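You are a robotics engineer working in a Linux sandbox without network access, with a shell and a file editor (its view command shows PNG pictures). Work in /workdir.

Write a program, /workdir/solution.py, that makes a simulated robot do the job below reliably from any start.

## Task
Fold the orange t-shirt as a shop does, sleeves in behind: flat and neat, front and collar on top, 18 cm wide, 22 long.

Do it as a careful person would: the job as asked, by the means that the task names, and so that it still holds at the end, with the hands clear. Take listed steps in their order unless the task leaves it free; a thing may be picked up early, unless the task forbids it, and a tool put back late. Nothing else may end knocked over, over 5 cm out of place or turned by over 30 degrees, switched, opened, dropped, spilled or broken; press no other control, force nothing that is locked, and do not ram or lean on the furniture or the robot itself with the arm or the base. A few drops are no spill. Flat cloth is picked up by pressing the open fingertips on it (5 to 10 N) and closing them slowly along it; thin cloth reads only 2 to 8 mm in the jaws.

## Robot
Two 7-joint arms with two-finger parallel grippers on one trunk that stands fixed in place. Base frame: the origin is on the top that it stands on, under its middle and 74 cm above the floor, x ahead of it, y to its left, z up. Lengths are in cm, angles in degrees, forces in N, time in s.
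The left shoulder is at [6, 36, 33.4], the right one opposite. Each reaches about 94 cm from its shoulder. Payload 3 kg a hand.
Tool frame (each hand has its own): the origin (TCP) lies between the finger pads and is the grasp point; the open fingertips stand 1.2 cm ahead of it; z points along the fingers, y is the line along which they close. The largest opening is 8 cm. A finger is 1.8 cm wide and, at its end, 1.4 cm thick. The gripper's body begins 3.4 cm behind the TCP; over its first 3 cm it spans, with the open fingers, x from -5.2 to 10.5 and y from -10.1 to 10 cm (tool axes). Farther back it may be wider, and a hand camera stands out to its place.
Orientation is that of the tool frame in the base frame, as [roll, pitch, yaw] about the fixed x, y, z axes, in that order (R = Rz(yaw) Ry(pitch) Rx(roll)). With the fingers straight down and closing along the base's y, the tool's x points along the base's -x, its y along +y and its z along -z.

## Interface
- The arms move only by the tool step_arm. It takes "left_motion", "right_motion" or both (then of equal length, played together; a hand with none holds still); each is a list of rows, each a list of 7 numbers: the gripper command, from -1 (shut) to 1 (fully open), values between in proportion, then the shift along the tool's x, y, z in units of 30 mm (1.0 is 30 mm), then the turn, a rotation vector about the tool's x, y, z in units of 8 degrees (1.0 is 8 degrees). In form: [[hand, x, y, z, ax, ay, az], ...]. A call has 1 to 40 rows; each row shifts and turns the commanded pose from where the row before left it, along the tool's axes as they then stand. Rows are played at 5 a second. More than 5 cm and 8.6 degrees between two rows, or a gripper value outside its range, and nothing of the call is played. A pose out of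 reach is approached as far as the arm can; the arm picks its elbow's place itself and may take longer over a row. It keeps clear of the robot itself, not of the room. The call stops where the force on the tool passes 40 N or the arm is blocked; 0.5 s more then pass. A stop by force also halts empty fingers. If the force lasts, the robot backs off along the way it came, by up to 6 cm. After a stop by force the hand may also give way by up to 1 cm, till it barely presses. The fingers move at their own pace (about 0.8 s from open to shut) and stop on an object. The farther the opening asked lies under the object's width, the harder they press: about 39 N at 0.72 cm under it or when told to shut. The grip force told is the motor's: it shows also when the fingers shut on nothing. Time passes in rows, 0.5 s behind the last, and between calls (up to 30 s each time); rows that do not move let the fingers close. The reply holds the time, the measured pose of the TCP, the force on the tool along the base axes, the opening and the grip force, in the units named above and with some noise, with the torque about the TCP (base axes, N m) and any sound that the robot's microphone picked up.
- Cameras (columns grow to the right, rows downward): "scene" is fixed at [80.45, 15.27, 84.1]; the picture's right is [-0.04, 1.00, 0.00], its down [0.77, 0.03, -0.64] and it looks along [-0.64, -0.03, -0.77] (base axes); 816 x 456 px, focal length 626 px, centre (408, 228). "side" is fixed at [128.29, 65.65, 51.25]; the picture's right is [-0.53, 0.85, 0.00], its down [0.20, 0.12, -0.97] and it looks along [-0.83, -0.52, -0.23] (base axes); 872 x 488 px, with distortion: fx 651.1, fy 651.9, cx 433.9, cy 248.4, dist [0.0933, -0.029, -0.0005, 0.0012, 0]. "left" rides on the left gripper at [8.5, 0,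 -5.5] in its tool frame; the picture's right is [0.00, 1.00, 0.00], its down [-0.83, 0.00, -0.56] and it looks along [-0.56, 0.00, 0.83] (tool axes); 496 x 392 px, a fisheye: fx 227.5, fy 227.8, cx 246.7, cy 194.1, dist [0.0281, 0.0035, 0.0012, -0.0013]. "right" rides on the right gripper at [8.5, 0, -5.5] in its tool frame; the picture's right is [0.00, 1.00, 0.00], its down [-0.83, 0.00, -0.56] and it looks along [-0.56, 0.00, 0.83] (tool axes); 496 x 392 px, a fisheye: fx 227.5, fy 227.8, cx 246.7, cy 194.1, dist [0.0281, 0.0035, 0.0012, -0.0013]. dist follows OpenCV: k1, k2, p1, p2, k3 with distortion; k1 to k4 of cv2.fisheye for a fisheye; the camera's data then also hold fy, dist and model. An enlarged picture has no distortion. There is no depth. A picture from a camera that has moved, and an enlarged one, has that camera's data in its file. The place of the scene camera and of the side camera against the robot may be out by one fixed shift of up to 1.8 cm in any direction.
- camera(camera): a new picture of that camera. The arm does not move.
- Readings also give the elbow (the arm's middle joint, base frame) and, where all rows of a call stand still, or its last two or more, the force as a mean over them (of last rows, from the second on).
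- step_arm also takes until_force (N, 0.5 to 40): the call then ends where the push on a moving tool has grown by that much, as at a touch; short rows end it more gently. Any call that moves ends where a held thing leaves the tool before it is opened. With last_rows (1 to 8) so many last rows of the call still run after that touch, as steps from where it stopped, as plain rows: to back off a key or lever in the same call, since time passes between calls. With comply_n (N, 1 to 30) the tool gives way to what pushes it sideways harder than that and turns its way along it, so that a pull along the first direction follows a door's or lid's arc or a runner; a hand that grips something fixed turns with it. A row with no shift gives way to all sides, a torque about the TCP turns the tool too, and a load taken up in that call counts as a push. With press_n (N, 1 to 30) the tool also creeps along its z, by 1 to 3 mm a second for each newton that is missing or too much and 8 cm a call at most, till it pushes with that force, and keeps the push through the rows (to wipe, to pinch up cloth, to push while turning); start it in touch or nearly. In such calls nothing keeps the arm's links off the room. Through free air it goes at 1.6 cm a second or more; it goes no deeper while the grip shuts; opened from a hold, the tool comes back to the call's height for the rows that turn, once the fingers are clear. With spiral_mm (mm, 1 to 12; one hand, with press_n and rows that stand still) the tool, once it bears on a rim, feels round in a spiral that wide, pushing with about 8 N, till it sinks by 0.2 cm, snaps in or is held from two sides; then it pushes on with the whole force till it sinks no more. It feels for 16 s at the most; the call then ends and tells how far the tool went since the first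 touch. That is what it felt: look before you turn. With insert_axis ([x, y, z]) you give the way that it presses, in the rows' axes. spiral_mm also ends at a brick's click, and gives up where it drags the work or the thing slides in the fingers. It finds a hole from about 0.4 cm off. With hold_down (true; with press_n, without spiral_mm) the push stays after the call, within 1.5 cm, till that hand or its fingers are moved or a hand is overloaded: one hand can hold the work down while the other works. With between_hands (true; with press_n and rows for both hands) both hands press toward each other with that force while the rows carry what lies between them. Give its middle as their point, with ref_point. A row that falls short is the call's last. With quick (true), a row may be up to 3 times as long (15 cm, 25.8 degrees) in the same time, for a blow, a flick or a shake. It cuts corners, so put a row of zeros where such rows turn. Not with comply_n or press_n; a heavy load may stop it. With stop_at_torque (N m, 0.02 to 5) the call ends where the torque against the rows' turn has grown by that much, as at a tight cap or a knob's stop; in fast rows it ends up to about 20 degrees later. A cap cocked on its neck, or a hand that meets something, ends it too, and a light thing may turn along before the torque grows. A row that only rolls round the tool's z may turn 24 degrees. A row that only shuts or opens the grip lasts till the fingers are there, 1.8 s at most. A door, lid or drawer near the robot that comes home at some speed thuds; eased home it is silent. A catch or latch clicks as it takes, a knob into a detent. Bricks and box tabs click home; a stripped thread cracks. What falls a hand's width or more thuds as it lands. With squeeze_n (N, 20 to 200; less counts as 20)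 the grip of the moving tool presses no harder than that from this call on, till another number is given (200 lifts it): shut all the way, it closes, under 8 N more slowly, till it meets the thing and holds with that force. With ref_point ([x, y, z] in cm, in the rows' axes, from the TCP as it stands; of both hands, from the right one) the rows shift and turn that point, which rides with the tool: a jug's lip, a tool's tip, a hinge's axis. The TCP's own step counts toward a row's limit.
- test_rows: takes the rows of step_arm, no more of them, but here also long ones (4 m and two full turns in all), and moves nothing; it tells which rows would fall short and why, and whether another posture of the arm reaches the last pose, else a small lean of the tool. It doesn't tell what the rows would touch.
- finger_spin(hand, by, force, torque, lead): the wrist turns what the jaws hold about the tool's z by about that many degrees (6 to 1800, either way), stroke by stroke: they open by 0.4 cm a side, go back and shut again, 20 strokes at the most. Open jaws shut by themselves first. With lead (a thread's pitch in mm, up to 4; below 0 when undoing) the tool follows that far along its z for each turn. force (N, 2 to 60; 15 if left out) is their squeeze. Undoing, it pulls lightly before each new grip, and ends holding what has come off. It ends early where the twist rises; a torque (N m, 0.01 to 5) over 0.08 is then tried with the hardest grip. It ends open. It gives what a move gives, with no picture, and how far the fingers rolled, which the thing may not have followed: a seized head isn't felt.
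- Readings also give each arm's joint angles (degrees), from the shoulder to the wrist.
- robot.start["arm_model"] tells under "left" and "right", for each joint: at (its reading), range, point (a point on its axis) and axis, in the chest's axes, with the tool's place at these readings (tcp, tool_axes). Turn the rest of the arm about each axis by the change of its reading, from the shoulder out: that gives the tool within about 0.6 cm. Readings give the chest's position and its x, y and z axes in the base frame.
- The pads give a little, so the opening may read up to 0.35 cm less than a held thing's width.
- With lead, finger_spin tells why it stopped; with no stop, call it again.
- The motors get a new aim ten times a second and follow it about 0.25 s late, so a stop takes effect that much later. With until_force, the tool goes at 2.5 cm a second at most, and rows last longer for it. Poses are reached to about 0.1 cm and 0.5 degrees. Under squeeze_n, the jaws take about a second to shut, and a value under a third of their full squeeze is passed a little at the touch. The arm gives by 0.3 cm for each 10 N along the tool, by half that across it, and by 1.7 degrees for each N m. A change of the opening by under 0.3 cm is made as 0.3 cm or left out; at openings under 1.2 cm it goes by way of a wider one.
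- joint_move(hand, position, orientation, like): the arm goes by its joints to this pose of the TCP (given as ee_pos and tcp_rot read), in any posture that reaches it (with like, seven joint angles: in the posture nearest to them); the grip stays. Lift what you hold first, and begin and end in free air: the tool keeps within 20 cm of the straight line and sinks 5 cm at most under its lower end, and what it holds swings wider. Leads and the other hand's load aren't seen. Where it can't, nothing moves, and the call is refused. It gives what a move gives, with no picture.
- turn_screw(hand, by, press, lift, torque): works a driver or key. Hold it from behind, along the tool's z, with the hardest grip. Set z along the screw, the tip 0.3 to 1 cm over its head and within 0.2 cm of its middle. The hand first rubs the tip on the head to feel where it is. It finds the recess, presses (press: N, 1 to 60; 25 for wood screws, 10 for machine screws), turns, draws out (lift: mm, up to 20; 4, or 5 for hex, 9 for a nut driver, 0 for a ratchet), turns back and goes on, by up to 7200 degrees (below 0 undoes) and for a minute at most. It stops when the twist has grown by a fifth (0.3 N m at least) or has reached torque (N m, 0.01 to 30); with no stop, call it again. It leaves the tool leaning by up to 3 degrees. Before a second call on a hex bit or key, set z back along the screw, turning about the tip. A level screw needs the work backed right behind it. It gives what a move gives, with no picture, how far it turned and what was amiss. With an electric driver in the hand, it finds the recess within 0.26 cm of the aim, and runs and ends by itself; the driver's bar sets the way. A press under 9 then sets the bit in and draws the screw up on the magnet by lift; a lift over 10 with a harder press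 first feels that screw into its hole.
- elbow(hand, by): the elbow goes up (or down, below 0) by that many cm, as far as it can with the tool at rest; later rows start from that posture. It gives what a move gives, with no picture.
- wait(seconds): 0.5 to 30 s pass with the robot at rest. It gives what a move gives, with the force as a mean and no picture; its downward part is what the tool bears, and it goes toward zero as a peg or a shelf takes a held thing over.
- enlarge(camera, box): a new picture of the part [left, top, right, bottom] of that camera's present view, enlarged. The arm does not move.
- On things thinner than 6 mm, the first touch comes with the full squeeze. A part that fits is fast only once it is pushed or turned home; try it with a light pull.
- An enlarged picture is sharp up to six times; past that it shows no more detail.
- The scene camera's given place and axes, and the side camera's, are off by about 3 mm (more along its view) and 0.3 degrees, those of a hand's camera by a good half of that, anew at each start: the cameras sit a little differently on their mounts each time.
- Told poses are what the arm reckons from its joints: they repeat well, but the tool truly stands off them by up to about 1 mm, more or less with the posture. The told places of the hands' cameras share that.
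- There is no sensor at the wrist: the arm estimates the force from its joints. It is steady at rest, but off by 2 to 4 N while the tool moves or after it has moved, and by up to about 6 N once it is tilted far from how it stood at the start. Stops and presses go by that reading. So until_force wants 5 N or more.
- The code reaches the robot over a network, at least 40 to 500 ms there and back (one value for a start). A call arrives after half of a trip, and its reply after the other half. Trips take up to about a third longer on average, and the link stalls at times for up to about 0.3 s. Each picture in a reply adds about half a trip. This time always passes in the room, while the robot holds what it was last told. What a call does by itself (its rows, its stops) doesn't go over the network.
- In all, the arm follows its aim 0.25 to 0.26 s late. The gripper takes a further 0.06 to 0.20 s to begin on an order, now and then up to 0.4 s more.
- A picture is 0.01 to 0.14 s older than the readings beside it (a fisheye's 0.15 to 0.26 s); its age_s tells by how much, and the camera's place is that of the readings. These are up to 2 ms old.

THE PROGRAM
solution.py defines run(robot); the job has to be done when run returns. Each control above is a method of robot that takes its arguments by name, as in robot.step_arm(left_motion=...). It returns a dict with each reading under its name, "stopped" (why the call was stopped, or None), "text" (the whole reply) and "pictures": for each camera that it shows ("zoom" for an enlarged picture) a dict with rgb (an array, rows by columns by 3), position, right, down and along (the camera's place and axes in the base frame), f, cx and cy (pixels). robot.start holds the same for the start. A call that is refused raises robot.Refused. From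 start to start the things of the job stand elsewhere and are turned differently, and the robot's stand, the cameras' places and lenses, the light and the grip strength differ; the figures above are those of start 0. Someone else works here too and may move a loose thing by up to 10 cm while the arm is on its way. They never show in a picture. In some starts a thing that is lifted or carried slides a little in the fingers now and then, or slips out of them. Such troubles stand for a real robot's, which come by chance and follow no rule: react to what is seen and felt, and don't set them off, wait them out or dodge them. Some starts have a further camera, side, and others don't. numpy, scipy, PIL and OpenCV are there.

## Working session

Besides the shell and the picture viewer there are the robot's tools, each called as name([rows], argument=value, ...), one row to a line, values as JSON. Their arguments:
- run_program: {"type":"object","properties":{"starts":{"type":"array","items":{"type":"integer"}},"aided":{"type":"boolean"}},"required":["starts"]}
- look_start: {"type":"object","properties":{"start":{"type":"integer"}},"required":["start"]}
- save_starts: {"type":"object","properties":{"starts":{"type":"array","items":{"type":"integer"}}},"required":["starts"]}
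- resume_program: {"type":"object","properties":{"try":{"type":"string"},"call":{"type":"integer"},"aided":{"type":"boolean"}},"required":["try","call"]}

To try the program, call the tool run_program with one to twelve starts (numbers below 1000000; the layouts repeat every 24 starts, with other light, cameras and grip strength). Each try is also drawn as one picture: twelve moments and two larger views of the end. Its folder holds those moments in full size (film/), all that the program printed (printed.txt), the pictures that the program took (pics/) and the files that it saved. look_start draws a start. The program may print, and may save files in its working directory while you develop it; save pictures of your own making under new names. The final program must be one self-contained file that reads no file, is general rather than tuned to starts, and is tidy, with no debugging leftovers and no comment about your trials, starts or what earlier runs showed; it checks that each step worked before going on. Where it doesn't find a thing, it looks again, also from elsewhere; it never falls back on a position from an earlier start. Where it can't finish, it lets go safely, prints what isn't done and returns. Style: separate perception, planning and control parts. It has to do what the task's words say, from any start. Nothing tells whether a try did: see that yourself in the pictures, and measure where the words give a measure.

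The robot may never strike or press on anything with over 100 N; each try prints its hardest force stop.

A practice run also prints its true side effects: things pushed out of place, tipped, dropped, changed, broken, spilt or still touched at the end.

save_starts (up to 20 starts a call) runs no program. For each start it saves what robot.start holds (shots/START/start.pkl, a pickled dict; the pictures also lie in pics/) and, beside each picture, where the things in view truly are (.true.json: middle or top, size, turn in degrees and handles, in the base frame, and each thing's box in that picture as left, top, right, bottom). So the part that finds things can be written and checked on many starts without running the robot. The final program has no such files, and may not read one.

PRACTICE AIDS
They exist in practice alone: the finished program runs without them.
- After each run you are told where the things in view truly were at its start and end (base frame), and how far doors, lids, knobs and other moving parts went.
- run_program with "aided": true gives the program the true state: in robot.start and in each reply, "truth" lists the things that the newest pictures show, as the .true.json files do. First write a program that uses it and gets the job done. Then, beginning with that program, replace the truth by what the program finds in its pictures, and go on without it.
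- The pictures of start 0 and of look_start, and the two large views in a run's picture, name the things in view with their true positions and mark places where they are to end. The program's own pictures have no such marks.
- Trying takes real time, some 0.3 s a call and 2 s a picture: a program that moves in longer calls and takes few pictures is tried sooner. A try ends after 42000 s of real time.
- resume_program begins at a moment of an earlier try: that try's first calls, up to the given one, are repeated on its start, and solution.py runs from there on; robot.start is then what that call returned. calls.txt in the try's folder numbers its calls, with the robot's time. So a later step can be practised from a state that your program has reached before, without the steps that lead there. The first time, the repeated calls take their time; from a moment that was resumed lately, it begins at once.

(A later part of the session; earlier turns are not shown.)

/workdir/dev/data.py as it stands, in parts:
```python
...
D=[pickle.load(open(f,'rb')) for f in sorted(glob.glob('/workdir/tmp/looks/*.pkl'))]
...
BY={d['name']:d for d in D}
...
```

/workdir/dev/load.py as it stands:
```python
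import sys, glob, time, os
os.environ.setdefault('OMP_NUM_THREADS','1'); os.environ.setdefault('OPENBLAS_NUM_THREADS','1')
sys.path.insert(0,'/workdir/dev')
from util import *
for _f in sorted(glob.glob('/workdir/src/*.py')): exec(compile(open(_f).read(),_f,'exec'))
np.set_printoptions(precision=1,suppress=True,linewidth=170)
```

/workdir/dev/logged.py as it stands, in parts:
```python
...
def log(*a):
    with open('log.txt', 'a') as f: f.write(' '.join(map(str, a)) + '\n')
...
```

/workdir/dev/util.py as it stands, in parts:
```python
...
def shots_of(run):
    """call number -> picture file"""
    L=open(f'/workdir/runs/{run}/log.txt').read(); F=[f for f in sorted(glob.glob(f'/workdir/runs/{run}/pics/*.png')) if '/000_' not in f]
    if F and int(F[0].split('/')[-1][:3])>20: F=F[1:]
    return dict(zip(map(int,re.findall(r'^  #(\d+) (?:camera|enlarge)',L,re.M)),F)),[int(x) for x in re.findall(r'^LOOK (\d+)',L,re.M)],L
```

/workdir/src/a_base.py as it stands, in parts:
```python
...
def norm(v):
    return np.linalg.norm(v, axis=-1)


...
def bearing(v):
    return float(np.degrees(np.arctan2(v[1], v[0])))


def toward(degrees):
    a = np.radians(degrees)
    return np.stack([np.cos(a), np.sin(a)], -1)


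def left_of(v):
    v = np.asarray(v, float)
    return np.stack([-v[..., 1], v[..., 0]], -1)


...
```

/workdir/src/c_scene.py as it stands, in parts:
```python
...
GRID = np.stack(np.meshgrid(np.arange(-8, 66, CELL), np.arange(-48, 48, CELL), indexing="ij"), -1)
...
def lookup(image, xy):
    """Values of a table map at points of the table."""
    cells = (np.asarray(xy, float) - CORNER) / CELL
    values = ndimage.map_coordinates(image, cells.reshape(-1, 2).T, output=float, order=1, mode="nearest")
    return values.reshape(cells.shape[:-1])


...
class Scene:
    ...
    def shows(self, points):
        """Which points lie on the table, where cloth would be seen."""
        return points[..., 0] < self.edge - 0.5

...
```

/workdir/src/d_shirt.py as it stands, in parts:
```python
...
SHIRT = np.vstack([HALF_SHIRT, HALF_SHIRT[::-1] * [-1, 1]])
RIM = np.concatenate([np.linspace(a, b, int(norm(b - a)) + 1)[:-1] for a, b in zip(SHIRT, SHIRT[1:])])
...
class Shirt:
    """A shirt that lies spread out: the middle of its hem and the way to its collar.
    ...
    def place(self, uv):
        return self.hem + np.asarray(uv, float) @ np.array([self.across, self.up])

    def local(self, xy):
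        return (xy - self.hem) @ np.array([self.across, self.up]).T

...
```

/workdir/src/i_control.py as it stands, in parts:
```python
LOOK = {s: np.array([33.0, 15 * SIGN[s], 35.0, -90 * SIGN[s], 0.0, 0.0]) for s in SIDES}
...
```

```bash
cd /workdir && cat src/e_*.py src/f_*.py; cat dev/x7.py dev/logged.py dev/data.py
```

```text
class Arm:
    """Kinematics and bulk of one arm. All methods work on many postures at once."""

    HAND = np.array([[0, -7.8, -5.5, 3.0], [0, 7.8, -5.5, 3.0], [0, -7.8, -9.5, 3.5], [0, 7.8, -9, 3.3],
                     [0, -3.2, -7.2, 3.9], [0, 3.2, -7.2, 3.9], [-3.6, 0, -6.3, 2.9], [9.1, 0, -7, 2.6],
                     [5.5, 0, -8.7, 1.8], [-4.0, 4.3, -13.5, 3.9], [0, 0, -14, 4.8], [0, 0, -20, 4.8], [0, 0, -26, 5.0]])
    RADII = np.r_[HAND[:, 3], 6.0, 5.5, 5.5, 6.5, 6.5, 10.0, 8.0]

    def __init__(self, side, model, chest):
        self.sign = SIGN[side]
        self.start = np.radians(model["at"])
        self.points = np.array(model["point"]) + chest
        self.axes = unit(model["axis"])
        self.skew = [np.cross(np.eye(3), a) for a in self.axes]
        self.tcp = np.array(model["tcp"]) + chest
        self.tool = Rot.from_matrix(np.array(model["tool_axes"]).T).as_matrix()
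        self.base = self.points[0, :2]

    def forward(self, q):
        """TCP, tool orientation, and a point and the direction of each joint axis."""
        rot, shift, points, axes = np.tile(np.eye(3), (len(q), 1, 1)), 0.0, [], []
        for axis, skew, point, angle in zip(self.axes, self.skew, self.points, (q - self.start).T[..., None, None]):
            points.append(rot @ point + shift)
            axes.append(rot @ axis)
            rot = rot @ (np.eye(3) + np.sin(angle) * skew + (1 - np.cos(angle)) * (skew @ skew))
            shift = points[-1] - rot @ point
        return rot @ self.tcp + shift, rot @ self.tool, np.stack(points, 1), np.stack(axes, 1)

    def follow(self, q, pos, rot):
        """One step of least joint motion toward the poses, which is how the arm picks its posture."""
        tcp, tool, points, axes = self.forward(q)
        jac = np.concatenate([np.cross(axes, tcp[:, None] - points) / 100, axes], -1)
        twist = np.cross(tool, rot, axis=1).sum(-1) / 2
        error = np.concatenate([(pos - tcp) / 100, twist], -1)[..., None]
        step = (jac @ np.linalg.solve(np.swapaxes(jac, 1, 2) @ jac + 2e-5 * np.eye(6), error))[..., 0]
        return q + step / np.maximum(norm(step) / 0.7, 1)[:, None]

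    def spheres(self, q):
        """TCP and the centres of the spheres that cover hand, forearm and upper arm."""
        tcp, tool, points, axes = self.forward(q)
        hand = tcp[:, None] + (self.HAND[:, :3] * [1, self.sign, 1]) @ np.swapaxes(tool, 1, 2)
        shoulder, elbow, wrist, aside = points[:, 1], points[:, 3], points[:, 5], -self.sign * axes[:, 5]
        back = axes[:, 4] * np.sign(((elbow - wrist) * axes[:, 4]).sum(-1, keepdims=True))
        links = [wrist, wrist + 7.5 * aside, wrist + 7 * aside + 10 * back, wrist + 3 * aside + 19 * back,
                 wrist + 29 * back, elbow, (shoulder + points[:, 2]) / 2]
        return tcp, np.concatenate([hand, np.stack(links, 1)], 1)




TIP_AHEAD = 1.2
FINGERS_DOWN = np.diag([-1.0, 1.0, -1.0])


@dataclass
class Key:
    """A place that the fingertips pass, with the wished heading and lean of the hand there.

    `lean` points from the tips to the wrist, in degrees. `slack` tells how far place, heading and lean
    may cheaply differ from the wish. A `level` key keeps both fingertips at one height, a `tied` key
    keeps the orientation of the key before it, and `back` draws the hand back along its fingers.
    The search begins at the lean `guess`, where there is one.
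    """
    tip: np.ndarray
    heading: float = 0.0
    lean: tuple = (0.0, 0.0)
    slack: tuple = (0.0, 25.0, 20.0)
    level: bool = False
    tied: bool = False
    back: float = 0.0
    guess: tuple = (np.nan, np.nan)


def orientation(angles):
    """Tool orientations for rows of heading and lean, in degrees."""
    heading, x, y = np.moveaxis(np.radians(angles), -1, 0)
    return turn(np.stack([-y, x, 0 * x], -1)) @ turn(heading[..., None] * UP) @ FINGERS_DOWN


def angles_of(rot, near):
    """Heading and lean of a tool orientation, with the heading taken next to `near`."""
    wrist = -rot[:, 2]
    lean = unit(wrist[:2]) * np.arccos(np.clip(wrist[2], -1, 1))
    upright = turn([lean[1], -lean[0], 0]) @ rot
    return np.r_[near + wrap(bearing(-upright[:, 0]) - near), np.degrees(lean)]


def tool_pose(state):
    """TCP and orientation for states made of the fingertips' place, heading and lean."""
    rot = orientation(state[..., 3:])
    return state[..., :3] - TIP_AHEAD * rot[..., 2], rot


@dataclass
class Motion:
    """The states of both hands at the keys, with the plan's cost and its worst breach of a margin."""
    states: dict
    cost: float
    breach: float

    @property
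    def safe(self):
        return self.breach < 1.0


class MotionPlanner:
    """Bends the hands' orientations along given keys till both arms keep clear of everything."""

    FIXED = np.array([[0, 0, 3, 5.4], [5, 0, 11, 3.8], [-1, 0, 11, 4.0]]
                     + [[2.6 - 0.26 * z, 0, z, 3.0] for z in range(18, 75, 7)]
                     + [[6, 36 * s, z, r] for s in (1, -1) for z, r in ((3, 10.0), (12, 11.0), (21, 11.0), (32, 15.0))])
    WALLS = (-25.0, 63.5)
    MARGIN = 2.0
    JOINT_MARGIN = np.radians(8.0)
    EASY = np.radians([[-150, 150], [-66, 95], [-150, 150], [38, 173], [-140, 140], [7, 172], [-204, 114]])

    def __init__(self, arms):
        self.arms = arms

    def plan(self, joints, states, keys, rounds=12):
        """Gauss-Newton descent on the deviations from the wishes, from the given joints and hand states."""
        wish = np.array([[np.r_[k.tip, k.heading, k.lean] for k in keys[s]] for s in SIDES])
        slack = np.array([[np.repeat(k.slack, (3, 1, 2)) * (not k.tied) for k in keys[s]] for s in SIDES])
        free = np.flatnonzero(slack)
        start = np.array([states[s] for s in SIDES])
        spans = np.abs(np.diff(self._states(wish[None], start, keys)[0], axis=1))
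        steps = np.ceil((spans / [7, 7, 7, 22, 15, 15]).max((0, 2)) + 1e-6).astype(int)
        x, best = self._first_guess(wish, keys).ravel()[free] / slack.ravel()[free], None
        for stride in np.linspace(1.0, 0.4, rounds):
            off = np.zeros((len(free) + 1, slack.size))
            off[:, free] = x + np.vstack([np.zeros(len(free)), 0.01 * np.eye(len(free))])
            deviation = off.reshape(-1, *slack.shape) * slack
            path = self._states(wish + deviation, start, keys)
            breach = self._breaches(joints, path, steps)
            swing = np.diff(path[..., 3:], axis=2) - np.diff(self._states(wish[None], start, keys)[..., 3:], axis=2)
            terms = np.hstack([off[:, free], swing.reshape(len(off), -1) / 25, 3 * breach])
            cost = (terms[0] ** 2).sum()
            if best and cost > best.cost:
                x = best_x + 0.35 * (x - best_x)
                continue
            best, best_x = Motion(dict(zip(SIDES, path[0, :, 1:])), cost, breach[0].max()), x
            jac = (terms[1:] - terms[0]) / 0.01
            step = -np.linalg.solve(jac @ jac.T + 0.5 * np.eye(len(x)), jac @ terms[0])
            if np.abs(step).max(initial=0) < 0.05:
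                break
            x = x + step * min(1.0, stride / np.abs(step).max())
        return best

    def _first_guess(self, wish, keys):
        """Near its own base a hand has to lean away from it, and far from it toward it."""
        away = wish[..., :2] - np.array([self.arms[s].base for s in SIDES])[:, None]
        lacking = 2.0 * (36 - norm(away)) - (wish[..., 4:] * unit(away)).sum(-1)
        guess = np.zeros_like(wish)
        outward = np.clip(lacking, 0, 50) * np.clip(1.4 - wish[..., 2] / 55, 0, 1)
        inward = np.clip(2.5 * (np.hypot(norm(away), wish[..., 2] - 10) - 72), 0, 40)
        given = np.array([[k.guess for k in keys[s]] for s in SIDES]) - wish[..., 4:]
        guess[..., 4:] = np.where(np.isnan(given), unit(away) * (outward - inward)[..., None], given)
        return guess

    @staticmethod
    def _states(values, start, keys):
        path = np.concatenate([np.broadcast_to(start[:, None], (len(values), 2, 1, 6)), values], 2)
        for hand, side in zip(np.moveaxis(path, 0, 2), SIDES):
            for before, state, key in zip(hand, hand[1:], keys[side]):
                if key.tied:
                    state[:, 3:] = before[:, 3:]
                if key.level:
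                    along = toward(state[:, 3])
                    state[:, 4:] = along * (along * state[:, 4:]).sum(-1, keepdims=True)
                if key.back:
                    state[:, :3] -= key.back * orientation(state[:, 3:])[..., 2]
        return path

    def _breaches(self, joints, path, steps):
        """How much of each margin the arms use up on their way: 0 is none, 1 is all."""
        dense = np.concatenate([np.linspace(path[:, :, i], path[:, :, i + 1], n + 1)[1:] for i, n in enumerate(steps)])
        found, balls = zip(*(self.sweep(s, joints[s], hand) for s, hand in zip(SIDES, np.moveaxis(dense, 2, 0))))
        found = np.dstack([*found, self.mutual(*balls)])
        return np.moveaxis(found, 0, 1)[:, found.any(1) | (np.arange(found.shape[2]) == 0)]

    def sweep(self, side, joints, paths):
        """Breaches and sphere centres of one arm along many paths of hand states, by step and path."""
        arm, q, postures = self.arms[side], np.tile(joints, (paths.shape[1], 1)), []
        places, rots = tool_pose(paths)
        for pos, rot in zip(places, rots):
            q = arm.follow(arm.follow(q, pos, rot), pos, rot)
            postures.append(q)
        q = np.concatenate(postures)
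        tcp, centres = arm.spheres(q)
        outer, radii = centres[:, :-2], Arm.RADII
        gaps = [self._gaps(outer, self.FIXED[:, :3], self.FIXED[:, 3]) - radii[:-2],
                np.minimum(centres[..., 0] - self.WALLS[0], self.WALLS[1] - centres[..., 0]) - radii,
                outer[..., 2] - radii[:-2] + 0.5]
        found = np.hstack([1 - np.hstack(gaps) / self.MARGIN, norm(tcp - places.reshape(-1, 3))[:, None] - 0.3,
                           (np.abs(np.sin(q[:, 1:2]) * np.sin(q[:, 2:3])) - 0.3) / 0.4,
                           1 - np.minimum(q - self.EASY[:, 0], self.EASY[:, 1] - q) / self.JOINT_MARGIN])
        return np.maximum(found, 0).reshape(*paths.shape[:2], -1), centres.reshape(*paths.shape[:2], -1, 3)

    def mutual(self, left, right):
        """Breaches of the margin between the two arms, from their sphere centres."""
        return np.maximum(1 - (self._gaps(left, right, Arm.RADII) - Arm.RADII - 0.8) / self.MARGIN, 0)

    @staticmethod
    def _gaps(points, centres, radii):
        """Distance from each point to the nearest of the spheres."""
        square = ((points ** 2).sum(-1)[..., None] + (centres ** 2).sum(-1)[..., None, :]
                  - 2 * points @ np.swapaxes(centres, -1, -2))
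        return (np.sqrt(np.abs(square)) - radii).min(-1)

class DevHands(Hands):
    def reach(self, spots, routes):
        t = time.time(); r = Hands.reach(self, spots, routes)
        log('reach', [s[0].point for s in spots], f'{time.time()-t:.0f}s', r and (r.sides, round(r.motion.cost), round(float(r.motion.breach), 2), [(p.point, round(bearing(p.closing)), round(p.cost), round(float(p.opening), 1)) for p in r.pinches], [r.motion.states[s][[1, -1]].ravel() for s in r.sides]))
        return r
    def stretch(self, limit, pace):
        w = Hands.stretch(self, limit, pace); log('NOTE width', w, 'limit', limit)
        if JOB.steps > 1: self.robot.camera(camera='scene')
        return w
    def close(self):
        if SQUEEZE:
            step = self._step; self._step = lambda p: step(p, squeeze_n=SQUEEZE)
            try: Hands.close(self)
            finally: del self._step
        else: Hands.close(self)
class DevJob(Job):
    def look(self, level=CLOTH_LEVEL):
        Job.look(self, level); sc = self.scene
        self.hands.robot.enlarge(camera='left', box=[106, 0, 386, 280]); log('LOOK', self.hands.robot.n, 'area', sc.area, 'edge', sc.edge, 'star', sc.print.sum() / 16)
    def step(self, spots, routes, carry=None):
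        self.kind = 'hang' if carry else 'fold'; log('STEP', self.kind, self.steps + 1)
        return Job.step(self, spots, routes, carry)
    def hang_by(self, corners):
        log('NOTE corners', corners.points.ravel(), corners.inward if corners.of_hem else None, corners.turn_over); return Job.hang_by(self, corners)
    def hang_once(self):
        if time.time() - T0 > LAST_HANG: raise Guard()
        sh = Job.hang_once(self); log('NOTE laid', sh, sh and sh.gaps(self.scene)); return sh
    def report(self, name, b):
        log('NOTE final', name, np.array([b.width, b.length]), round(100 * b.filled), 'star', round(self.scene.print.sum() / 16), (self.hands.robot.truth or {}).get('top_z'))
        self.hands.close_up(self.views, self.scene.outline); return b
    def fold_sides(self, shirt): return self.report('strip', Job.fold_sides(self, shirt))
    def fold_in_half(self, strip): return self.report('packet', Job.fold_in_half(self, strip))
def run(robot):
    global JOB, print
    k = min(VAR, key=lambda k: norm(np.subtract(k, robot.start['left_ee_pos'][:2]))); globals().update(BASE); globals().update(VAR[k]); log('VARIANT', VAR[k])
    print = lambda *a: log('TROUBLE', *a)
    try:
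        JOB = job = DevJob(Logged(robot, LIMIT)); job.hands.__class__ = DevHands
        log('NOTE done', job.finish())
    except Guard: log('GUARD')
    except Exception: log(traceback.format_exc())


import time, json, traceback
T0 = time.time()
np.set_printoptions(precision=1, suppress=True, linewidth=200)
def log(*a):
    with open('log.txt', 'a') as f: f.write(' '.join(map(str, a)) + '\n')
class Guard(BaseException): pass
class Logged:
    def __init__(self, robot, limit):
        self.r, self.start, self.Refused, self.limit, self.n = robot, robot.start, robot.Refused, limit, 0
        self.truth = None
    def __getattr__(self, name):
        def call(**kw):
            t = time.time()
            if t - T0 > self.limit: raise Guard()
            out = getattr(self.r, name)(**kw); self.n += 1
            self.truth = ([x for x in out.get('truth', []) if 'shirt' in x['name']] + [self.truth])[0]
            opts = {k: (len(v) if k.endswith('motion') else v) for k, v in kw.items() if k not in ('like', 'position', 'orientation')}
            log(f"  #{self.n} {name} {opts} t={out.get('clock')} real={time.time()-t:.0f} T={time.time()-T0:.0f} stop={out.get('stopped')}")
            for s in ('left', 'right'):
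                if s + '_motion' in kw or kw.get('hand') == s:
                    log(f"      {s[0]} p={out[s+'_ee_pos']} F={out[s+'_wrist_force']} w={out[s+'_grip_width']} q={np.round(out[s+'_joint angles']).astype(int).tolist()}")
            if 'press_n' in kw and self.n < 25: log('      text', out['text'][:400].replace('\n', ' | '))
            if name == 'camera' and kw['camera'] == 'right': log('TRUTH', self.n, json.dumps(self.truth))
            return out
        return call
LAYOUT_X = [52.58,52.87,54.61,50.75,49.51,59.2,53.34,55.14,50.96,55.7,58.53,43.11,53.6,56.77,48.34,46.42,47.0,54.75,47.51,53.88,47.93,51.52,36.03,48.7]
LAYOUT_R = [53.56,43.28,49.44,68.23,66.09,68.26,48.2,44.55,55.2,56.25,48.04,48.31,52.6,55.38,59.44,54.04,51.48,58.08,61.04,56.4,57.45,64.87,48.0,50.73]
def layout(robot):
    return int(np.argmin(np.abs(np.array(LAYOUT_X) - robot.start['left_ee_pos'][0]) + np.abs(np.array(LAYOUT_R) - robot.start['right_ee_pos'][0])))
exec(open('/workdir/dev/load.py').read())
D=[pickle.load(open(f,'rb')) for f in sorted(glob.glob('/workdir/tmp/looks/*.pkl'))]
for d in D:
    s=d['scene']=Scene.__new__(Scene); s.__dict__.update(d['sc']); s.depth=depth_map(s.mask); s.star=s.star and Star(**s.star)
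    d['C']=d['truth'] and np.vstack([np.array(d['truth']['own_corners'])[:,:2],d['truth']['neck'][:2]])
BY={d['name']:d for d in D}
class Pic:
    def __init__(s,d,n=260):
        s.n=n; s.im=cv2.resize(cv2.imdecode(d['jpg'],1),(n,n),interpolation=cv2.INTER_AREA); s.text((1,-28.5),d['name'])
    def px(s,p): return (int((p[1]+29)/58*s.n),int(p[0]/58*s.n))
    def text(s,p,t,c=(255,255,255),size=.45): x,y=s.px(p); cv2.putText(s.im,t,(x,y+10),0,size,c,1,cv2.LINE_AA)
    def dot(s,p,c=(0,255,255),r=3,w=-1): cv2.circle(s.im,s.px(p),r,c,w)
    def line(s,P,c=(0,0,255),w=1): cv2.polylines(s.im,[np.array([s.px(p) for p in P])],False,c,w,cv2.LINE_AA)
```

View /workdir/tmp/packets023.jpg

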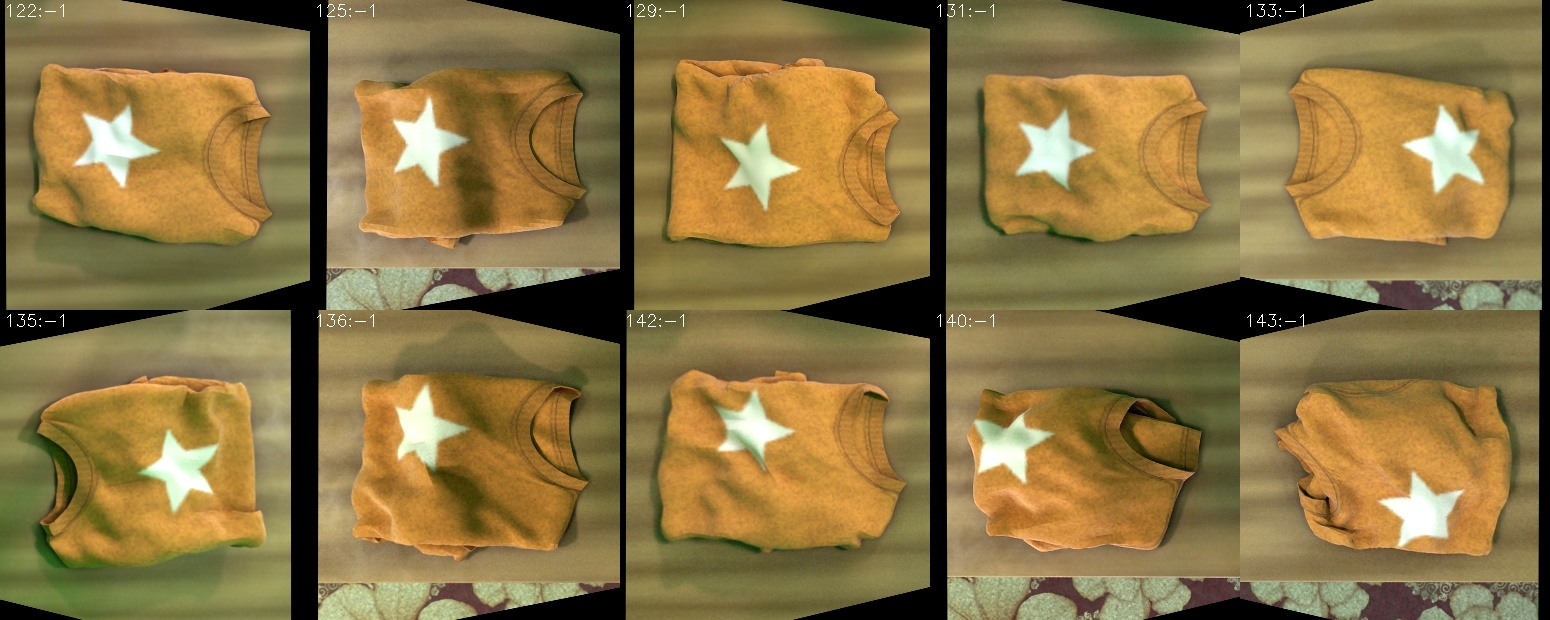

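```bash
cd /workdir && cat tmp/w4.py; cat dev/mkdata.py; cat dev/x6.py; cat dev/ex.sh; ls runs | tail -15; python3 -c "
exec(open('dev/data.py').read())
d=BY['125:7']; print(d.keys()); print(d['truth']); print(d['last'])"
```

```text
exec(open('/workdir/dev/data.py').read())
ims=[]
for n in sys.argv[1:]:
    d=BY[n]; sc=d['scene']; p=Pic(d,312); st=sc.star; b=bearing(d['C'][4]-st.middle); up=toward(b+wrap(st.point-b,72)); sh=Shirt(st.middle-29.7*up,up); p.line(sh.place(SHIRT)); p.line(sh.place([[0,0],[0,44]]),(0,255,0)); p.line(sh.place([[8.2,0],[8.2,44]]),(0,255,255))
    p.text((54,-28),f'{st.trueness:.2f} {sh.gaps(sc)}'); ims.append(p.im)
tile(ims,5,'/workdir/tmp/s.jpg')
# mkdata.py RUN : one pickle per look in tmp/looks
exec(open('/workdir/dev/load.py').read()); os.makedirs('/workdir/tmp/looks',exist_ok=True)
for run in sorted(os.path.basename(r) for r in glob.glob(f'/workdir/runs/{sys.argv[1]}_*')):
    P,N,L=shots_of(run); T={int(a):json.loads(b) for a,b in re.findall(r'^TRUTH (\d+) (.*)',L,re.M)}
    parts=re.split(r'^LOOK',L,flags=re.M)[1:]; last=None; folds=0
    for j,n in enumerate(N):
        E=re.findall(r"^  #(\d+) enlarge \{'camera': '(\w+)'",parts[j],re.M)[:4]
        if len(E)<4 or 'NOTE corners' not in parts[j]: E=[]
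        prev=parts[j-1] if j else ''; failed='failed:' in prev
        R=[l for l in prev.split('\n') if l.startswith('reach') and not l.endswith('None')]
        kind=None
        if R:
            step=re.findall(r'^STEP (\w+)',prev,re.M)[-1]; C=re.findall(r'NOTE corners .*',prev)
            Q=re.findall(r'^      ([lr]) p=(\[.*?\]) F=.* w=(\S+)',prev,re.M); held=[[eval(p) for s,p,w in Q if s==k and float(w)<1.5] for k in 'lr']
            H=np.array([h[-1][:2] for h in held if h]); one=len(re.findall('array',R[-1].split('] ')[0]))==1 and len(H)==1
            kind='trail' if one else ('halve' if 'final strip' in prev or (folds and step=='fold') else 'sides') if step=='fold' else 'tips' if 'None' in C[-1] else 'hem'
            folds=kind=='sides' and not failed or kind=='halve' and failed
            if not failed and len(H):
                way=np.array([1.,0]) if abs(H[:,1].mean())<10 else np.array([0,np.sign(H[:,1].mean())])
                last=dict(kind=kind,held=H,way=way,width=(re.findall(r'NOTE width (\S+)',prev)+['0'])[0])
        edge=float(re.findall(r'edge (\S+) star',parts[j])[0]); pics=[pic(P[n-2+k]) for k in (0,1)]; V=[View(p) for p in pics]
        sc=Scene(V,{'sides':1.0,'halve':1.2}.get(kind,0.5),edge)
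        Z=[View(pic(P[int(k)]),V[SIDES.index(s)]) for k,s in E] or [View(pic(P[n]),V[0])]; sc.read_stitches(Z)
        d={k:getattr(sc,k) for k in 'edge mask print face_up area centre outline normals stitched'.split()}
        d['star']=sc.star and vars(sc.star)
        g=np.dstack([*np.meshgrid(np.linspace(0,58,464),np.linspace(-29,29,464),indexing='ij')]); im=View(pic(P[n])).sample(np.dstack([g,0*g[...,0]+.5]))[0].astype(float)
        im=np.clip(im*225/np.percentile(im[...,0],97),0,255).astype(np.uint8)
        pickle.dump(dict(name=f'{run[9:]}:{j}',run=run,j=j,sc=d,truth=T.get(n-1),last=last,kind=kind,failed=failed,zoomed=bool(E),jpg=cv2.imencode('.jpg',im,[1,92])[1]),open(f'/workdir/tmp/looks/{run[9:]}_{j:02d}.pkl','wb'))

def run(robot):
    global print
    print = lambda *a: log('TROUBLE', *a); globals().update(EXP); log('VARIANT', EXP)
    R = Logged(robot, 2500)
    def snap():
        for c in ('scene', 'side'):
            try:
                if c not in CAMS: CAMS[c] = View(R.camera(camera=c)['pictures'][c])
                px = CAMS[c].project(np.array([[x, y, z] for x in (18, 46) for y in (-22, 30) for z in (0, 22)]))[0]
                R.enlarge(camera=c, box=np.clip([px.min(0), px.max(0)], 0, CAMS[c].rgb.shape[1::-1]).astype(int).ravel().tolist())
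            except robot.Refused: pass
    CAMS = {}
    def look(level=0.5):
        job.look(level); sc = job.scene; R.enlarge(camera='left', box=[106, 0, 386, 280]); log('LOOK', R.n, 'area', sc.area, 'edge', sc.edge, 'star', sc.print.sum() / 16)
    def carry(cuts):
        def go(reach):
            for a, b in zip(cuts, cuts[1:]): job.hands.carry(reach.motion, slice(a, b), pace=FOLD_PACE); snap()
            job.hands.release(FOLD_OPEN, FOLD_AWAY * last_way(reach.route), FOLD_UP); return reach.route
        return go
    def report(name, up):
        size = packet_size(job.scene, up); log('NOTE final', name, size, round(100 * job.scene.area / size.prod()), R.truth and R.truth.get('top_z')); job.hands.close_up(job.views, job.scene.outline); snap()
    try:
        R.start = {'arm_model': MODEL, **robot.start, **R.wait(seconds=0.5)}
        job = Job(R); job.hands.states = {s: np.r_[st[:3], LOOK[s][3] + wrap(st[3] - LOOK[s][3]), st[4:]] for s, st in job.hands.states.items()}
        look(); shirt = min((find_shirt(job.scene, toward(a)) for a in (90, -90)), key=lambda s: s.misfit) if UPWAY is None else Shirt(job.scene.centre - 22 * toward(UPWAY), toward(UPWAY)); log('NOTE laid', shirt)
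        if 1 in OPS:
            for _ in range(2):
                log('STEP sides'); r = job.step(*sides_under(job.scene, shirt, job.misses), carry(CUTS1)); look(1.0)
                if r: break
            report('strip', shirt.up)
        if 2 in OPS and packet_size(job.scene, shirt.up)[0] < 25:
            up = strip_axis(job.scene, Shirt(job.scene.centre - 22 * shirt.up, shirt.up))
            for _ in range(2):
                log('STEP hem'); r = job.step(*hem_under(job.scene, up, job.misses), carry(CUTS2)); look(1.2)
                if r: break
            report('packet', up)
    except Guard: log('GUARD')
    except Exception: log(traceback.format_exc())
#!/bin/sh
cd /workdir; r=$(ls runs | tail -1); python3 dev/story.py $r | cut -c1-200 | tail -n +2; python3 dev/edges.py $r ${1:-1};  grep TRUTH runs/$r/log.txt | sed 's/.*top_z//' | cut -c1-160 | uniq | tail -2; python3 dev/exsheet.py $r side,left,right 4 280
021_start96
021_start97
021_start99
023_start122
023_start125
023_start128
023_start129
023_start131
023_start133
023_start135
023_start136
023_start139
023_start140
023_start142
023_start143
dict_keys(['name', 'run', 'j', 'sc', 'truth', 'last', 'kind', 'failed', 'zoomed', 'jpg', 'scene', 'C'])
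{'name': 'orange t-shirt', 'centre': [28.5, -2.0, 0.7], 'corners': [[41.2, -24.5, 1.2], [42.9, 12.8, 0.2], [10.6, 9.7, 0.5], [13.8, -22.9, 0.2]], 'top_z': 3.2, 'own_corners': [[13.8, -22.9, 0.2], [38.9, -24.4, 0.2], [43.7, 4.7, 0.1], [12.0, 9.1, 0.1]], 'lies_open': 0.8, 'neck': [28.5, 17.0, 0.3]}
{'kind': 'hem', 'held': array([[ 15.3, -21.9],
       [ 40.5, -22.8]]), 'way': array([ 0., -1.]), 'width': '25.348400032591087'}
```

```bash
cd /workdir && cat > tmp/y1.py <<'E'
exec(open('/workdir/dev/data.py').read())
def poses(sc):
    st=sc.star
    return [Shirt(st.middle-29.5*up,up) for up in toward(st.point+72*np.arange(5))]
def mis(sh,sc):
    u,v=np.abs(RIM).T; w=np.select([v<5,u>16],[0.,.4],1.); P=sh.place(RIM); off=lookup(sc.depth,P); c=w*(sc.shows(P)|(u<16))
    out=[-cv2.pointPolygonTest(np.float32(SHIRT),tuple(p),True) for p in sh.local(sc.outline[::4])]
    return np.average(np.minimum(abs(off),6),weights=c)+np.maximum(out,0).mean()
for i,d in enumerate(D):
    sc=d['scene']
    if not sc.star or sc.star.trueness<.35 or sc.area<800: continue
    sh=min(poses(sc),key=lambda s:mis(s,sc)); P=sh.place(RIM); off=lookup(sc.depth,P); u,v=RIM.T
    top=(v>38)&(abs(u)<11); L=sh.local(GRID[sc.mask])
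    def side(s,vv): m=abs(L[:,1]-vv)<.5; return (s*L[m,0]).max() if m.any() else 0
    def hem(uu): m=abs(L[:,0]-uu)<.5; return L[m,1].min()
    nxt=D[i+1]['kind'] if i+1<len(D) and D[i+1]['run']==d['run'] else None
    print(f"{d['name']:7}{d['kind']:5} t{sc.star.trueness:.2f} a{sc.print.sum()/16:3.0f} b{bearing(sh.up):5.0f} m{mis(sh,sc):.1f} top{off[top].min():5.1f}{off[top].max():4.1f} out",*(f'{side(1,q):4.1f}' for q in (9,15,22)),'in',*(f'{side(-1,q):4.1f}' for q in (9,15,22)),'hem',*(f'{hem(q):4.1f}' for q in (-8,0,8)),f"A{sc.area:5.0f} z{d['truth']['top_z']}",'->',nxt)
E
python3 tmp/y1.py
```

```text
122:2  hem   t0.61 a 34 b   91 m1.2 top -0.6 1.4 out 16.1 16.0 16.2 in 13.5 14.3 14.6 hem  2.5  1.6  2.1 A 1310 z2.7 -> sides
125:1  tips  t0.46 a 34 b -124 m3.0 top -5.6-0.2 out 11.0 12.4 14.2 in 16.4 15.3 14.1 hem  5.5  5.3  5.7 A  898 z4.7 -> tips
125:4  hem   t0.61 a 39 b   95 m1.1 top -2.2 0.4 out 13.5 14.0 13.6 in 14.9 14.4 15.0 hem  5.6  5.8  6.1 A 1129 z3.7 -> sides
125:7  hem   t0.63 a 41 b   88 m1.6 top -1.1 1.4 out 12.5 12.8 12.8 in 13.8 14.5 14.8 hem  4.2  3.5  3.3 A 1137 z3.2 -> tips
125:15 hem   t0.92 a 42 b   92 m1.0 top  0.0 1.4 out 15.4 14.7 15.9 in 14.3 14.4 14.6 hem  6.5  6.2  5.6 A 1212 z3.4 -> sides
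128:1  tips  t0.58 a 37 b -122 m1.8 top -5.4 0.0 out 13.9 14.8 15.5 in 16.1 15.9 15.6 hem  3.8  4.0  4.0 A 1118 z2.9 -> hem
128:2  hem   t0.59 a 38 b  -87 m1.1 top -1.2 1.5 out 14.4 14.6 14.5 in 14.9 15.5 15.9 hem  3.9  4.4  3.9 A 1203 z3.2 -> tips
128:4  hem   t0.60 a 39 b   98 m1.5 top -2.0-0.4 out 12.6 13.1 13.3 in 15.2 15.7 15.5 hem  2.7  2.4  2.0 A 1192 z4.5 -> trail
128:16 hem   t0.61 a 38 b  -83 m3.7 top -6.4-1.8 out  8.0  8.6  8.5 in 16.4 16.9 18.5 hem  5.2  8.2  8.2 A  902 z3.8 -> hem
128:19 hem   t0.61 a 41 b   99 m3.5 top -3.9-0.6 out 18.3 18.6 19.3 in 13.0 12.7 12.0 hem  4.9  3.9  2.9 A 1128 z3.6 -> hem
128:20 hem   t0.59 a 40 b  103 m3.8 top -2.9-0.2 out 18.9 19.1 19.1 in 11.8 12.5 11.4 hem  7.9  6.3  5.1 A 1070 z3.5 -> hem
128:21 hem   t0.57 a 37 b   91 m3.7 top -2.4 0.1 out 19.4 19.1 19.2 in 12.1 11.7 11.8 hem  7.8  6.7  6.0 A 1071 z3.7 -> sides
129:4  hem   t0.62 a 32 b   94 m1.0 top -2.0 0.3 out 15.0 15.1 15.3 in 14.9 15.4 15.5 hem  1.7  1.9  2.4 A 1265 z3.1 -> sides
131:2  hem   t0.58 a 38 b  -13 m2.3 top -7.2-0.1 out 14.6 15.3 17.3 in 13.8 14.6 15.4 hem  5.6  5.7  6.4 A 1066 z4.8 -> tips
131:3  tips  t0.53 a 33 b   74 m1.9 top -2.6 0.2 out 15.6 14.3 12.1 in 11.8 13.0 13.1 hem  3.1  3.6  6.1 A 1040 z4.0 -> hem
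131:4  hem   t0.59 a 34 b   86 m1.2 top -1.1 0.6 out 14.5 14.6 14.9 in 14.1 14.7 14.2 hem  3.8  3.6  2.7 A 1199 z2.6 -> hem
131:5  hem   t0.55 a 32 b   95 m1.1 top -0.7 0.8 out 14.1 14.8 15.2 in 13.6 14.3 14.7 hem  5.4  4.9  5.5 A 1185 z2.8 -> sides
133:1  tips  t0.43 a 36 b   61 m3.2 top -8.3-3.0 out 15.6 15.5 18.2 in 11.3 12.5 14.5 hem  2.9  3.5  4.1 A  980 z3.9 -> tips
133:3  hem   t0.60 a 37 b  -91 m1.0 top -0.1 1.5 out 14.3 14.4 14.8 in 15.7 15.9 16.2 hem  3.3  3.4  2.9 A 1312 z2.5 -> sides
135:2  hem   t0.59 a 37 b  -90 m1.2 top -1.9 0.5 out 15.0 15.2 15.2 in 13.8 14.3 14.0 hem  2.9  1.9  1.3 A 1254 z3.4 -> hem
135:3  hem   t0.60 a 40 b  -90 m1.5 top -2.0 0.4 out 14.5 14.5 15.0 in 12.5 12.8 13.8 hem  2.5  2.5  1.8 A 1203 z3.7 -> tips
135:5  hem   t0.59 a 40 b  -90 m1.1 top -1.6 0.2 out 14.4 14.9 15.3 in 13.4 13.6 14.2 hem  3.7  3.3  3.3 A 1205 z3.4 -> sides
136:1  tips  t0.53 a 38 b   55 m2.5 top -5.6-1.6 out 15.2 15.0 15.3 in 10.2 13.3 14.8 hem  4.8  3.0  3.6 A 1018 z3.3 -> hem
136:2  hem   t0.58 a 41 b   91 m2.5 top -2.1 0.2 out 17.0 17.3 17.9 in 11.3 12.4 12.1 hem  6.4  6.7  5.8 A 1111 z4.1 -> hem
136:3  hem   t0.60 a 42 b   95 m2.0 top -1.7 0.5 out 16.5 17.0 17.4 in 12.8 13.1 13.0 hem  6.6  6.7  6.8 A 1124 z3.9 -> hem
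136:4  hem   t0.61 a 42 b   92 m2.0 top -1.0 1.4 out 16.7 16.6 16.6 in 12.3 12.4 12.4 hem 10.1  7.9  6.6 A 1102 z4.1 -> sides
139:1  tips  t0.59 a 37 b -129 m2.6 top -3.2 0.6 out  6.4 10.5 14.2 in 13.7 15.8 14.7 hem  5.0  4.7 10.8 A  973 z4.1 -> tips
139:22 hem   t0.47 a 42 b  -15 m4.4 top-10.2-5.8 out 15.4 17.1 20.1 in  3.3 14.6 18.1 hem 11.6  7.6  3.5 A  872 z5.4 -> None
140:2  hem   t0.59 a 35 b   88 m2.3 top -3.4-0.3 out 10.6 10.6 11.2 in 16.0 16.6 17.3 hem  4.3  5.0  4.5 A 1075 z3.7 -> hem
140:3  hem   t0.61 a 37 b   88 m3.4 top -2.7 0.3 out  9.9  9.5  8.5 in 18.8 18.8 18.7 hem  5.0  4.8  2.5 A 1086 z3.5 -> tips
140:14 hem   t0.61 a 36 b  104 m1.7 top  0.5 1.7 out 15.0 15.3 15.8 in 13.5 14.8 14.4 hem  6.7  5.5  4.3 A 1214 z4.0 -> sides
142:1  tips  t0.60 a 37 b   68 m3.0 top -7.5-1.2 out 14.4 14.8 14.5 in 12.9 13.8 15.5 hem  6.0  3.3  2.6 A  999 z4.1 -> hem
142:2  hem   t0.58 a 32 b   91 m1.7 top -2.0 1.5 out 14.5 15.7 16.1 in 13.5 13.8 14.4 hem  4.2  4.7  4.3 A 1165 z3.8 -> hem
142:3  hem   t0.57 a 30 b   92 m2.2 top -3.2 0.7 out 17.0 16.9 16.6 in 12.3 12.6 12.9 hem  4.1  4.1  3.4 A 1162 z3.7 -> sides
143:4  hem   t0.41 a 40 b  -93 m4.0 top -3.9 2.2 out  7.5  7.5  7.7 in 16.3 18.2 19.1 hem  6.4  7.2 14.1 A  931 z4.7 -> tips
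143:5  tips  t0.41 a 40 b  -97 m4.1 top -4.1 2.2 out  7.3  7.5  7.9 in 17.9 18.7 19.1 hem  6.5  6.7 11.2 A  953 z4.7 -> hem
143:8  hem   t0.44 a 33 b  -85 m4.6 top -5.2-0.6 out 11.1 10.5  9.9 in 20.1 20.2 20.3 hem  3.4  3.6  4.1 A 1095 z4.3 -> hem
143:9  hem   t0.51 a 36 b  -84 m4.8 top -5.4 0.2 out 10.8 10.2  9.3 in 20.4 21.0 20.9 hem  5.8  6.1  6.2 A 1041 z4.8 -> hem
143:10 hem   t0.51 a 34 b  -85 m5.0 top -6.1 0.0 out 10.0  9.5  8.9 in 20.4 20.6 20.7 hem  4.6  4.8  5.7 A 1045 z4.9 -> sides
143:14 hem   t0.63 a 33 b  -96 m3.8 top -5.2-0.4 out 11.6 11.9 10.9 in 19.3 19.5 19.3 hem  4.4  4.6  4.6 A 1054 z5.0 -> hem
143:15 hem   t0.50 a 26 b  -93 m4.0 top -5.7 0.1 out 11.1 11.1 10.3 in 20.0 19.7 19.3 hem  6.4  5.2  4.0 A 1025 z5.0 -> hem
143:16 hem   t0.44 a 27 b  -95 m4.4 top -6.1 0.9 out 10.1 10.0  9.7 in 20.9 19.9 19.0 hem  6.5  5.2  3.9 A 1005 z4.5 -> hem
143:17 hem   t0.48 a 32 b  -84 m3.0 top -6.4-1.7 out 13.5 12.5 11.2 in 16.9 17.1 17.4 hem  4.8  5.6  6.0 A  994 z4.3 -> hem
143:18 hem   t0.50 a 30 b  -87 m3.8 top -6.5-0.8 out 11.9 11.3 10.1 in 18.2 18.3 18.0 hem  4.7  4.7  5.1 A 1011 z4.7 -> hem
143:19 hem   t0.57 a 31 b  -86 m3.5 top -5.3-0.5 out 11.9 11.5 10.8 in 18.2 18.1 17.8 hem  5.0  5.3  5.4 A 1031 z4.1 -> sides
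```

```bash
cd /workdir && cat > tmp/y2.py <<'E'
exec(open('/workdir/dev/data.py').read())
for run in sorted({d['run'] for d in D}):
    L=open(f'/workdir/runs/{run}/log.txt').read(); parts=re.split(r'^LOOK',L,flags=re.M)[1:]; R=[d for d in D if d['run']==run]; out=[]
    for j,(d,e) in enumerate(zip(R,R[1:])):
        reach=[l for l in parts[j].split('\n') if l.startswith('reach') and not l.endswith('None')]
        if not reach or d['C'] is None: continue
        pts=[np.array(eval(m)) for m in re.findall(r'\(array\((\[.*?\])\)',reach[-1])]; d['pts']=pts
        lab=''.join('12ABN'[np.argmin(norm(d['C']-p))] if norm(d['C']-p).min()<6 else '12abn'[np.argmin(norm(d['C']-p))].replace('1','i').replace('2','j') if norm(d['C']-p).min()<11 else '.' for p in pts)
        sc=e['scene']; C=e['C']; hand=np.sign(left_of(C[1]-C[0])@(sc.centre-C[0]))
        w=e['last'] and e['last']['width']; w='' if e['failed'] or e['kind'] not in('hem','tips') else w[:2]
        out.append(f"{j}:{e['kind'][0] if e['kind']!='trail' else 'R'}{'!' if e['failed'] else ''}[{lab}]{w}{'' if e['failed'] or e['kind'] not in ('hem','tips') else 'x' if e['last']['way'][0] else 'y'}>{sc.area/100:.0f}{'*' if sc.face_up else ''}")
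    print(run[9:],' '.join(out))
E
python3 tmp/y2.py
```

```text
122 0:t[NB]29x>11 1:h[21]Noy>13* 2:s[A2]>6* 3:h[..]>3*
125 0:t[BN]27y>9* 1:t[AB]43x>6* 2:h[21]Noy>12 3:h[21]Noy>11* 4:s[Aj]>5* 5:t[BA]14y>8* 6:h[12]25y>11* 7:t![BA]>3 8:t[2b]33x>5* 9:t[AB]30x>5* 10:h[21]25y>11 11:t![BA]>11 12:t[BA]33x>9 13:h[12]Noy>13 14:h[21]Noy>12* 15:s[n2]>6* 16:h[..]>3*
128 0:t[BN]27y>11* 1:h[12]25y>12* 2:t[AB]39x>7 3:h[21]Noy>12* 4:R[2]>4 5:t[jn]36x>7 6:h![21]>3 7:t[Ai]27x>4 8:t[A1]29y>5 9:t[Aj]37x>4 10:t[A2]38x>5 11:t[A1]Nox>4 12:t[N1]33x>5 13:t[N1]37x>4 14:t[n1]33x>8 15:h[21]Noy>9* 16:h[i2]26y>9* 17:t[bA]33x>8* 18:h[12]Noy>11* 19:h[12]Noy>11* 20:h[12]Noy>11* 21:s[A2]>7*
129 0:t[NB]23y>3 1:t[Ab]45x>8* 2:h[21]Noy>13 3:h[21]Noy>13* 4:s[nj]>7* 5:h![b.]>7* 6:h[b.]>4*
131 0:t[NB]33x>10 1:h[1b]24y>11* 2:t[N2]37x>10* 3:h[12]Noy>12* 4:h[12]26y>12* 5:s[nj]>6* 6:h[..]>3*
133 0:t[BN]29y>10* 1:t[BA]40x>7* 2:h[12]Noy>13* 3:s[ib]>6* 4:h[..]>3*
135 0:t[NB]34x>8 1:h[21]Noy>13* 2:h[12]25y>12* 3:t[AB]46x>11 4:h[21]Noy>12* 5:s[in]>6* 6:h[..]>3*
136 0:t[BN]28y>10* 1:h[12]Noy>11* 2:h[12]28y>11* 3:h[12]Noy>11* 4:s[aj]>6* 5:h[..]>3*
139 0:t[BN]27y>10* 1:t[iA]33x>6 2:t[1N]38x>5 3:t[iN]30y>7 4:t[1a]47x>5 5:t[1N]47x>4 6:t![jA]>4 7:t[jA]30y>6 8:h![1b]>4 9:t[a1]29y>7 10:t[Ni]43x>4* 11:t![Nb]>4 12:t[N1]39x>5 13:t[Ni]41x>4 14:t[A1]29y>5 15:t[12]24y>7* 16:h[i2]Noy>8* 17:h[ij]27y>9* 18:h[12]25y>8* 19:h[i2]Noy>8* 20:h[12]Noy>9* 21:h[12]Noy>9*
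140 0:t[BN]29y>9* 1:h[12]27y>11* 2:h[12]25y>11* 3:t![AB]>4 4:t[A2]25y>8 5:t[N2]32y>7 6:t[1N]46x>5 7:h[i2]20y>9 8:t[BA]34x>8 9:h![12]>8 10:h[i2]22y>10 11:t[BA]36x>8 12:h[12]Noy>13 13:h[21]Noy>12* 14:s[.j]>6* 15:h[B.]>3*
142 0:t[NB]32y>10* 1:h[12]28y>12* 2:h[12]27y>12* 3:s[n2]>7* 4:h![..]>6* 5:h[..]>4*
143 0:t[1N]27y>5 1:h![AN]>3 2:t[b1]31x>6 3:h[21]26y>9* 4:t![2N]>10* 5:h[12]24y>10* 6:t[ab]32y>10* 7:h[21]Noy>11* 8:h[12]Noy>10* 9:h[12]Noy>10* 10:s[1b]>7* 11:h[..]>4* 12:t[Ai]17y>9* 13:h[12]Noy>11* 14:h[12]Noy>10* 15:h[12]Noy>10* 16:h[12]Noy>10* 17:h[12]Noy>10* 18:h[12]Noy>10* 19:s[1b]>6* 20:h[a.]>3*
```

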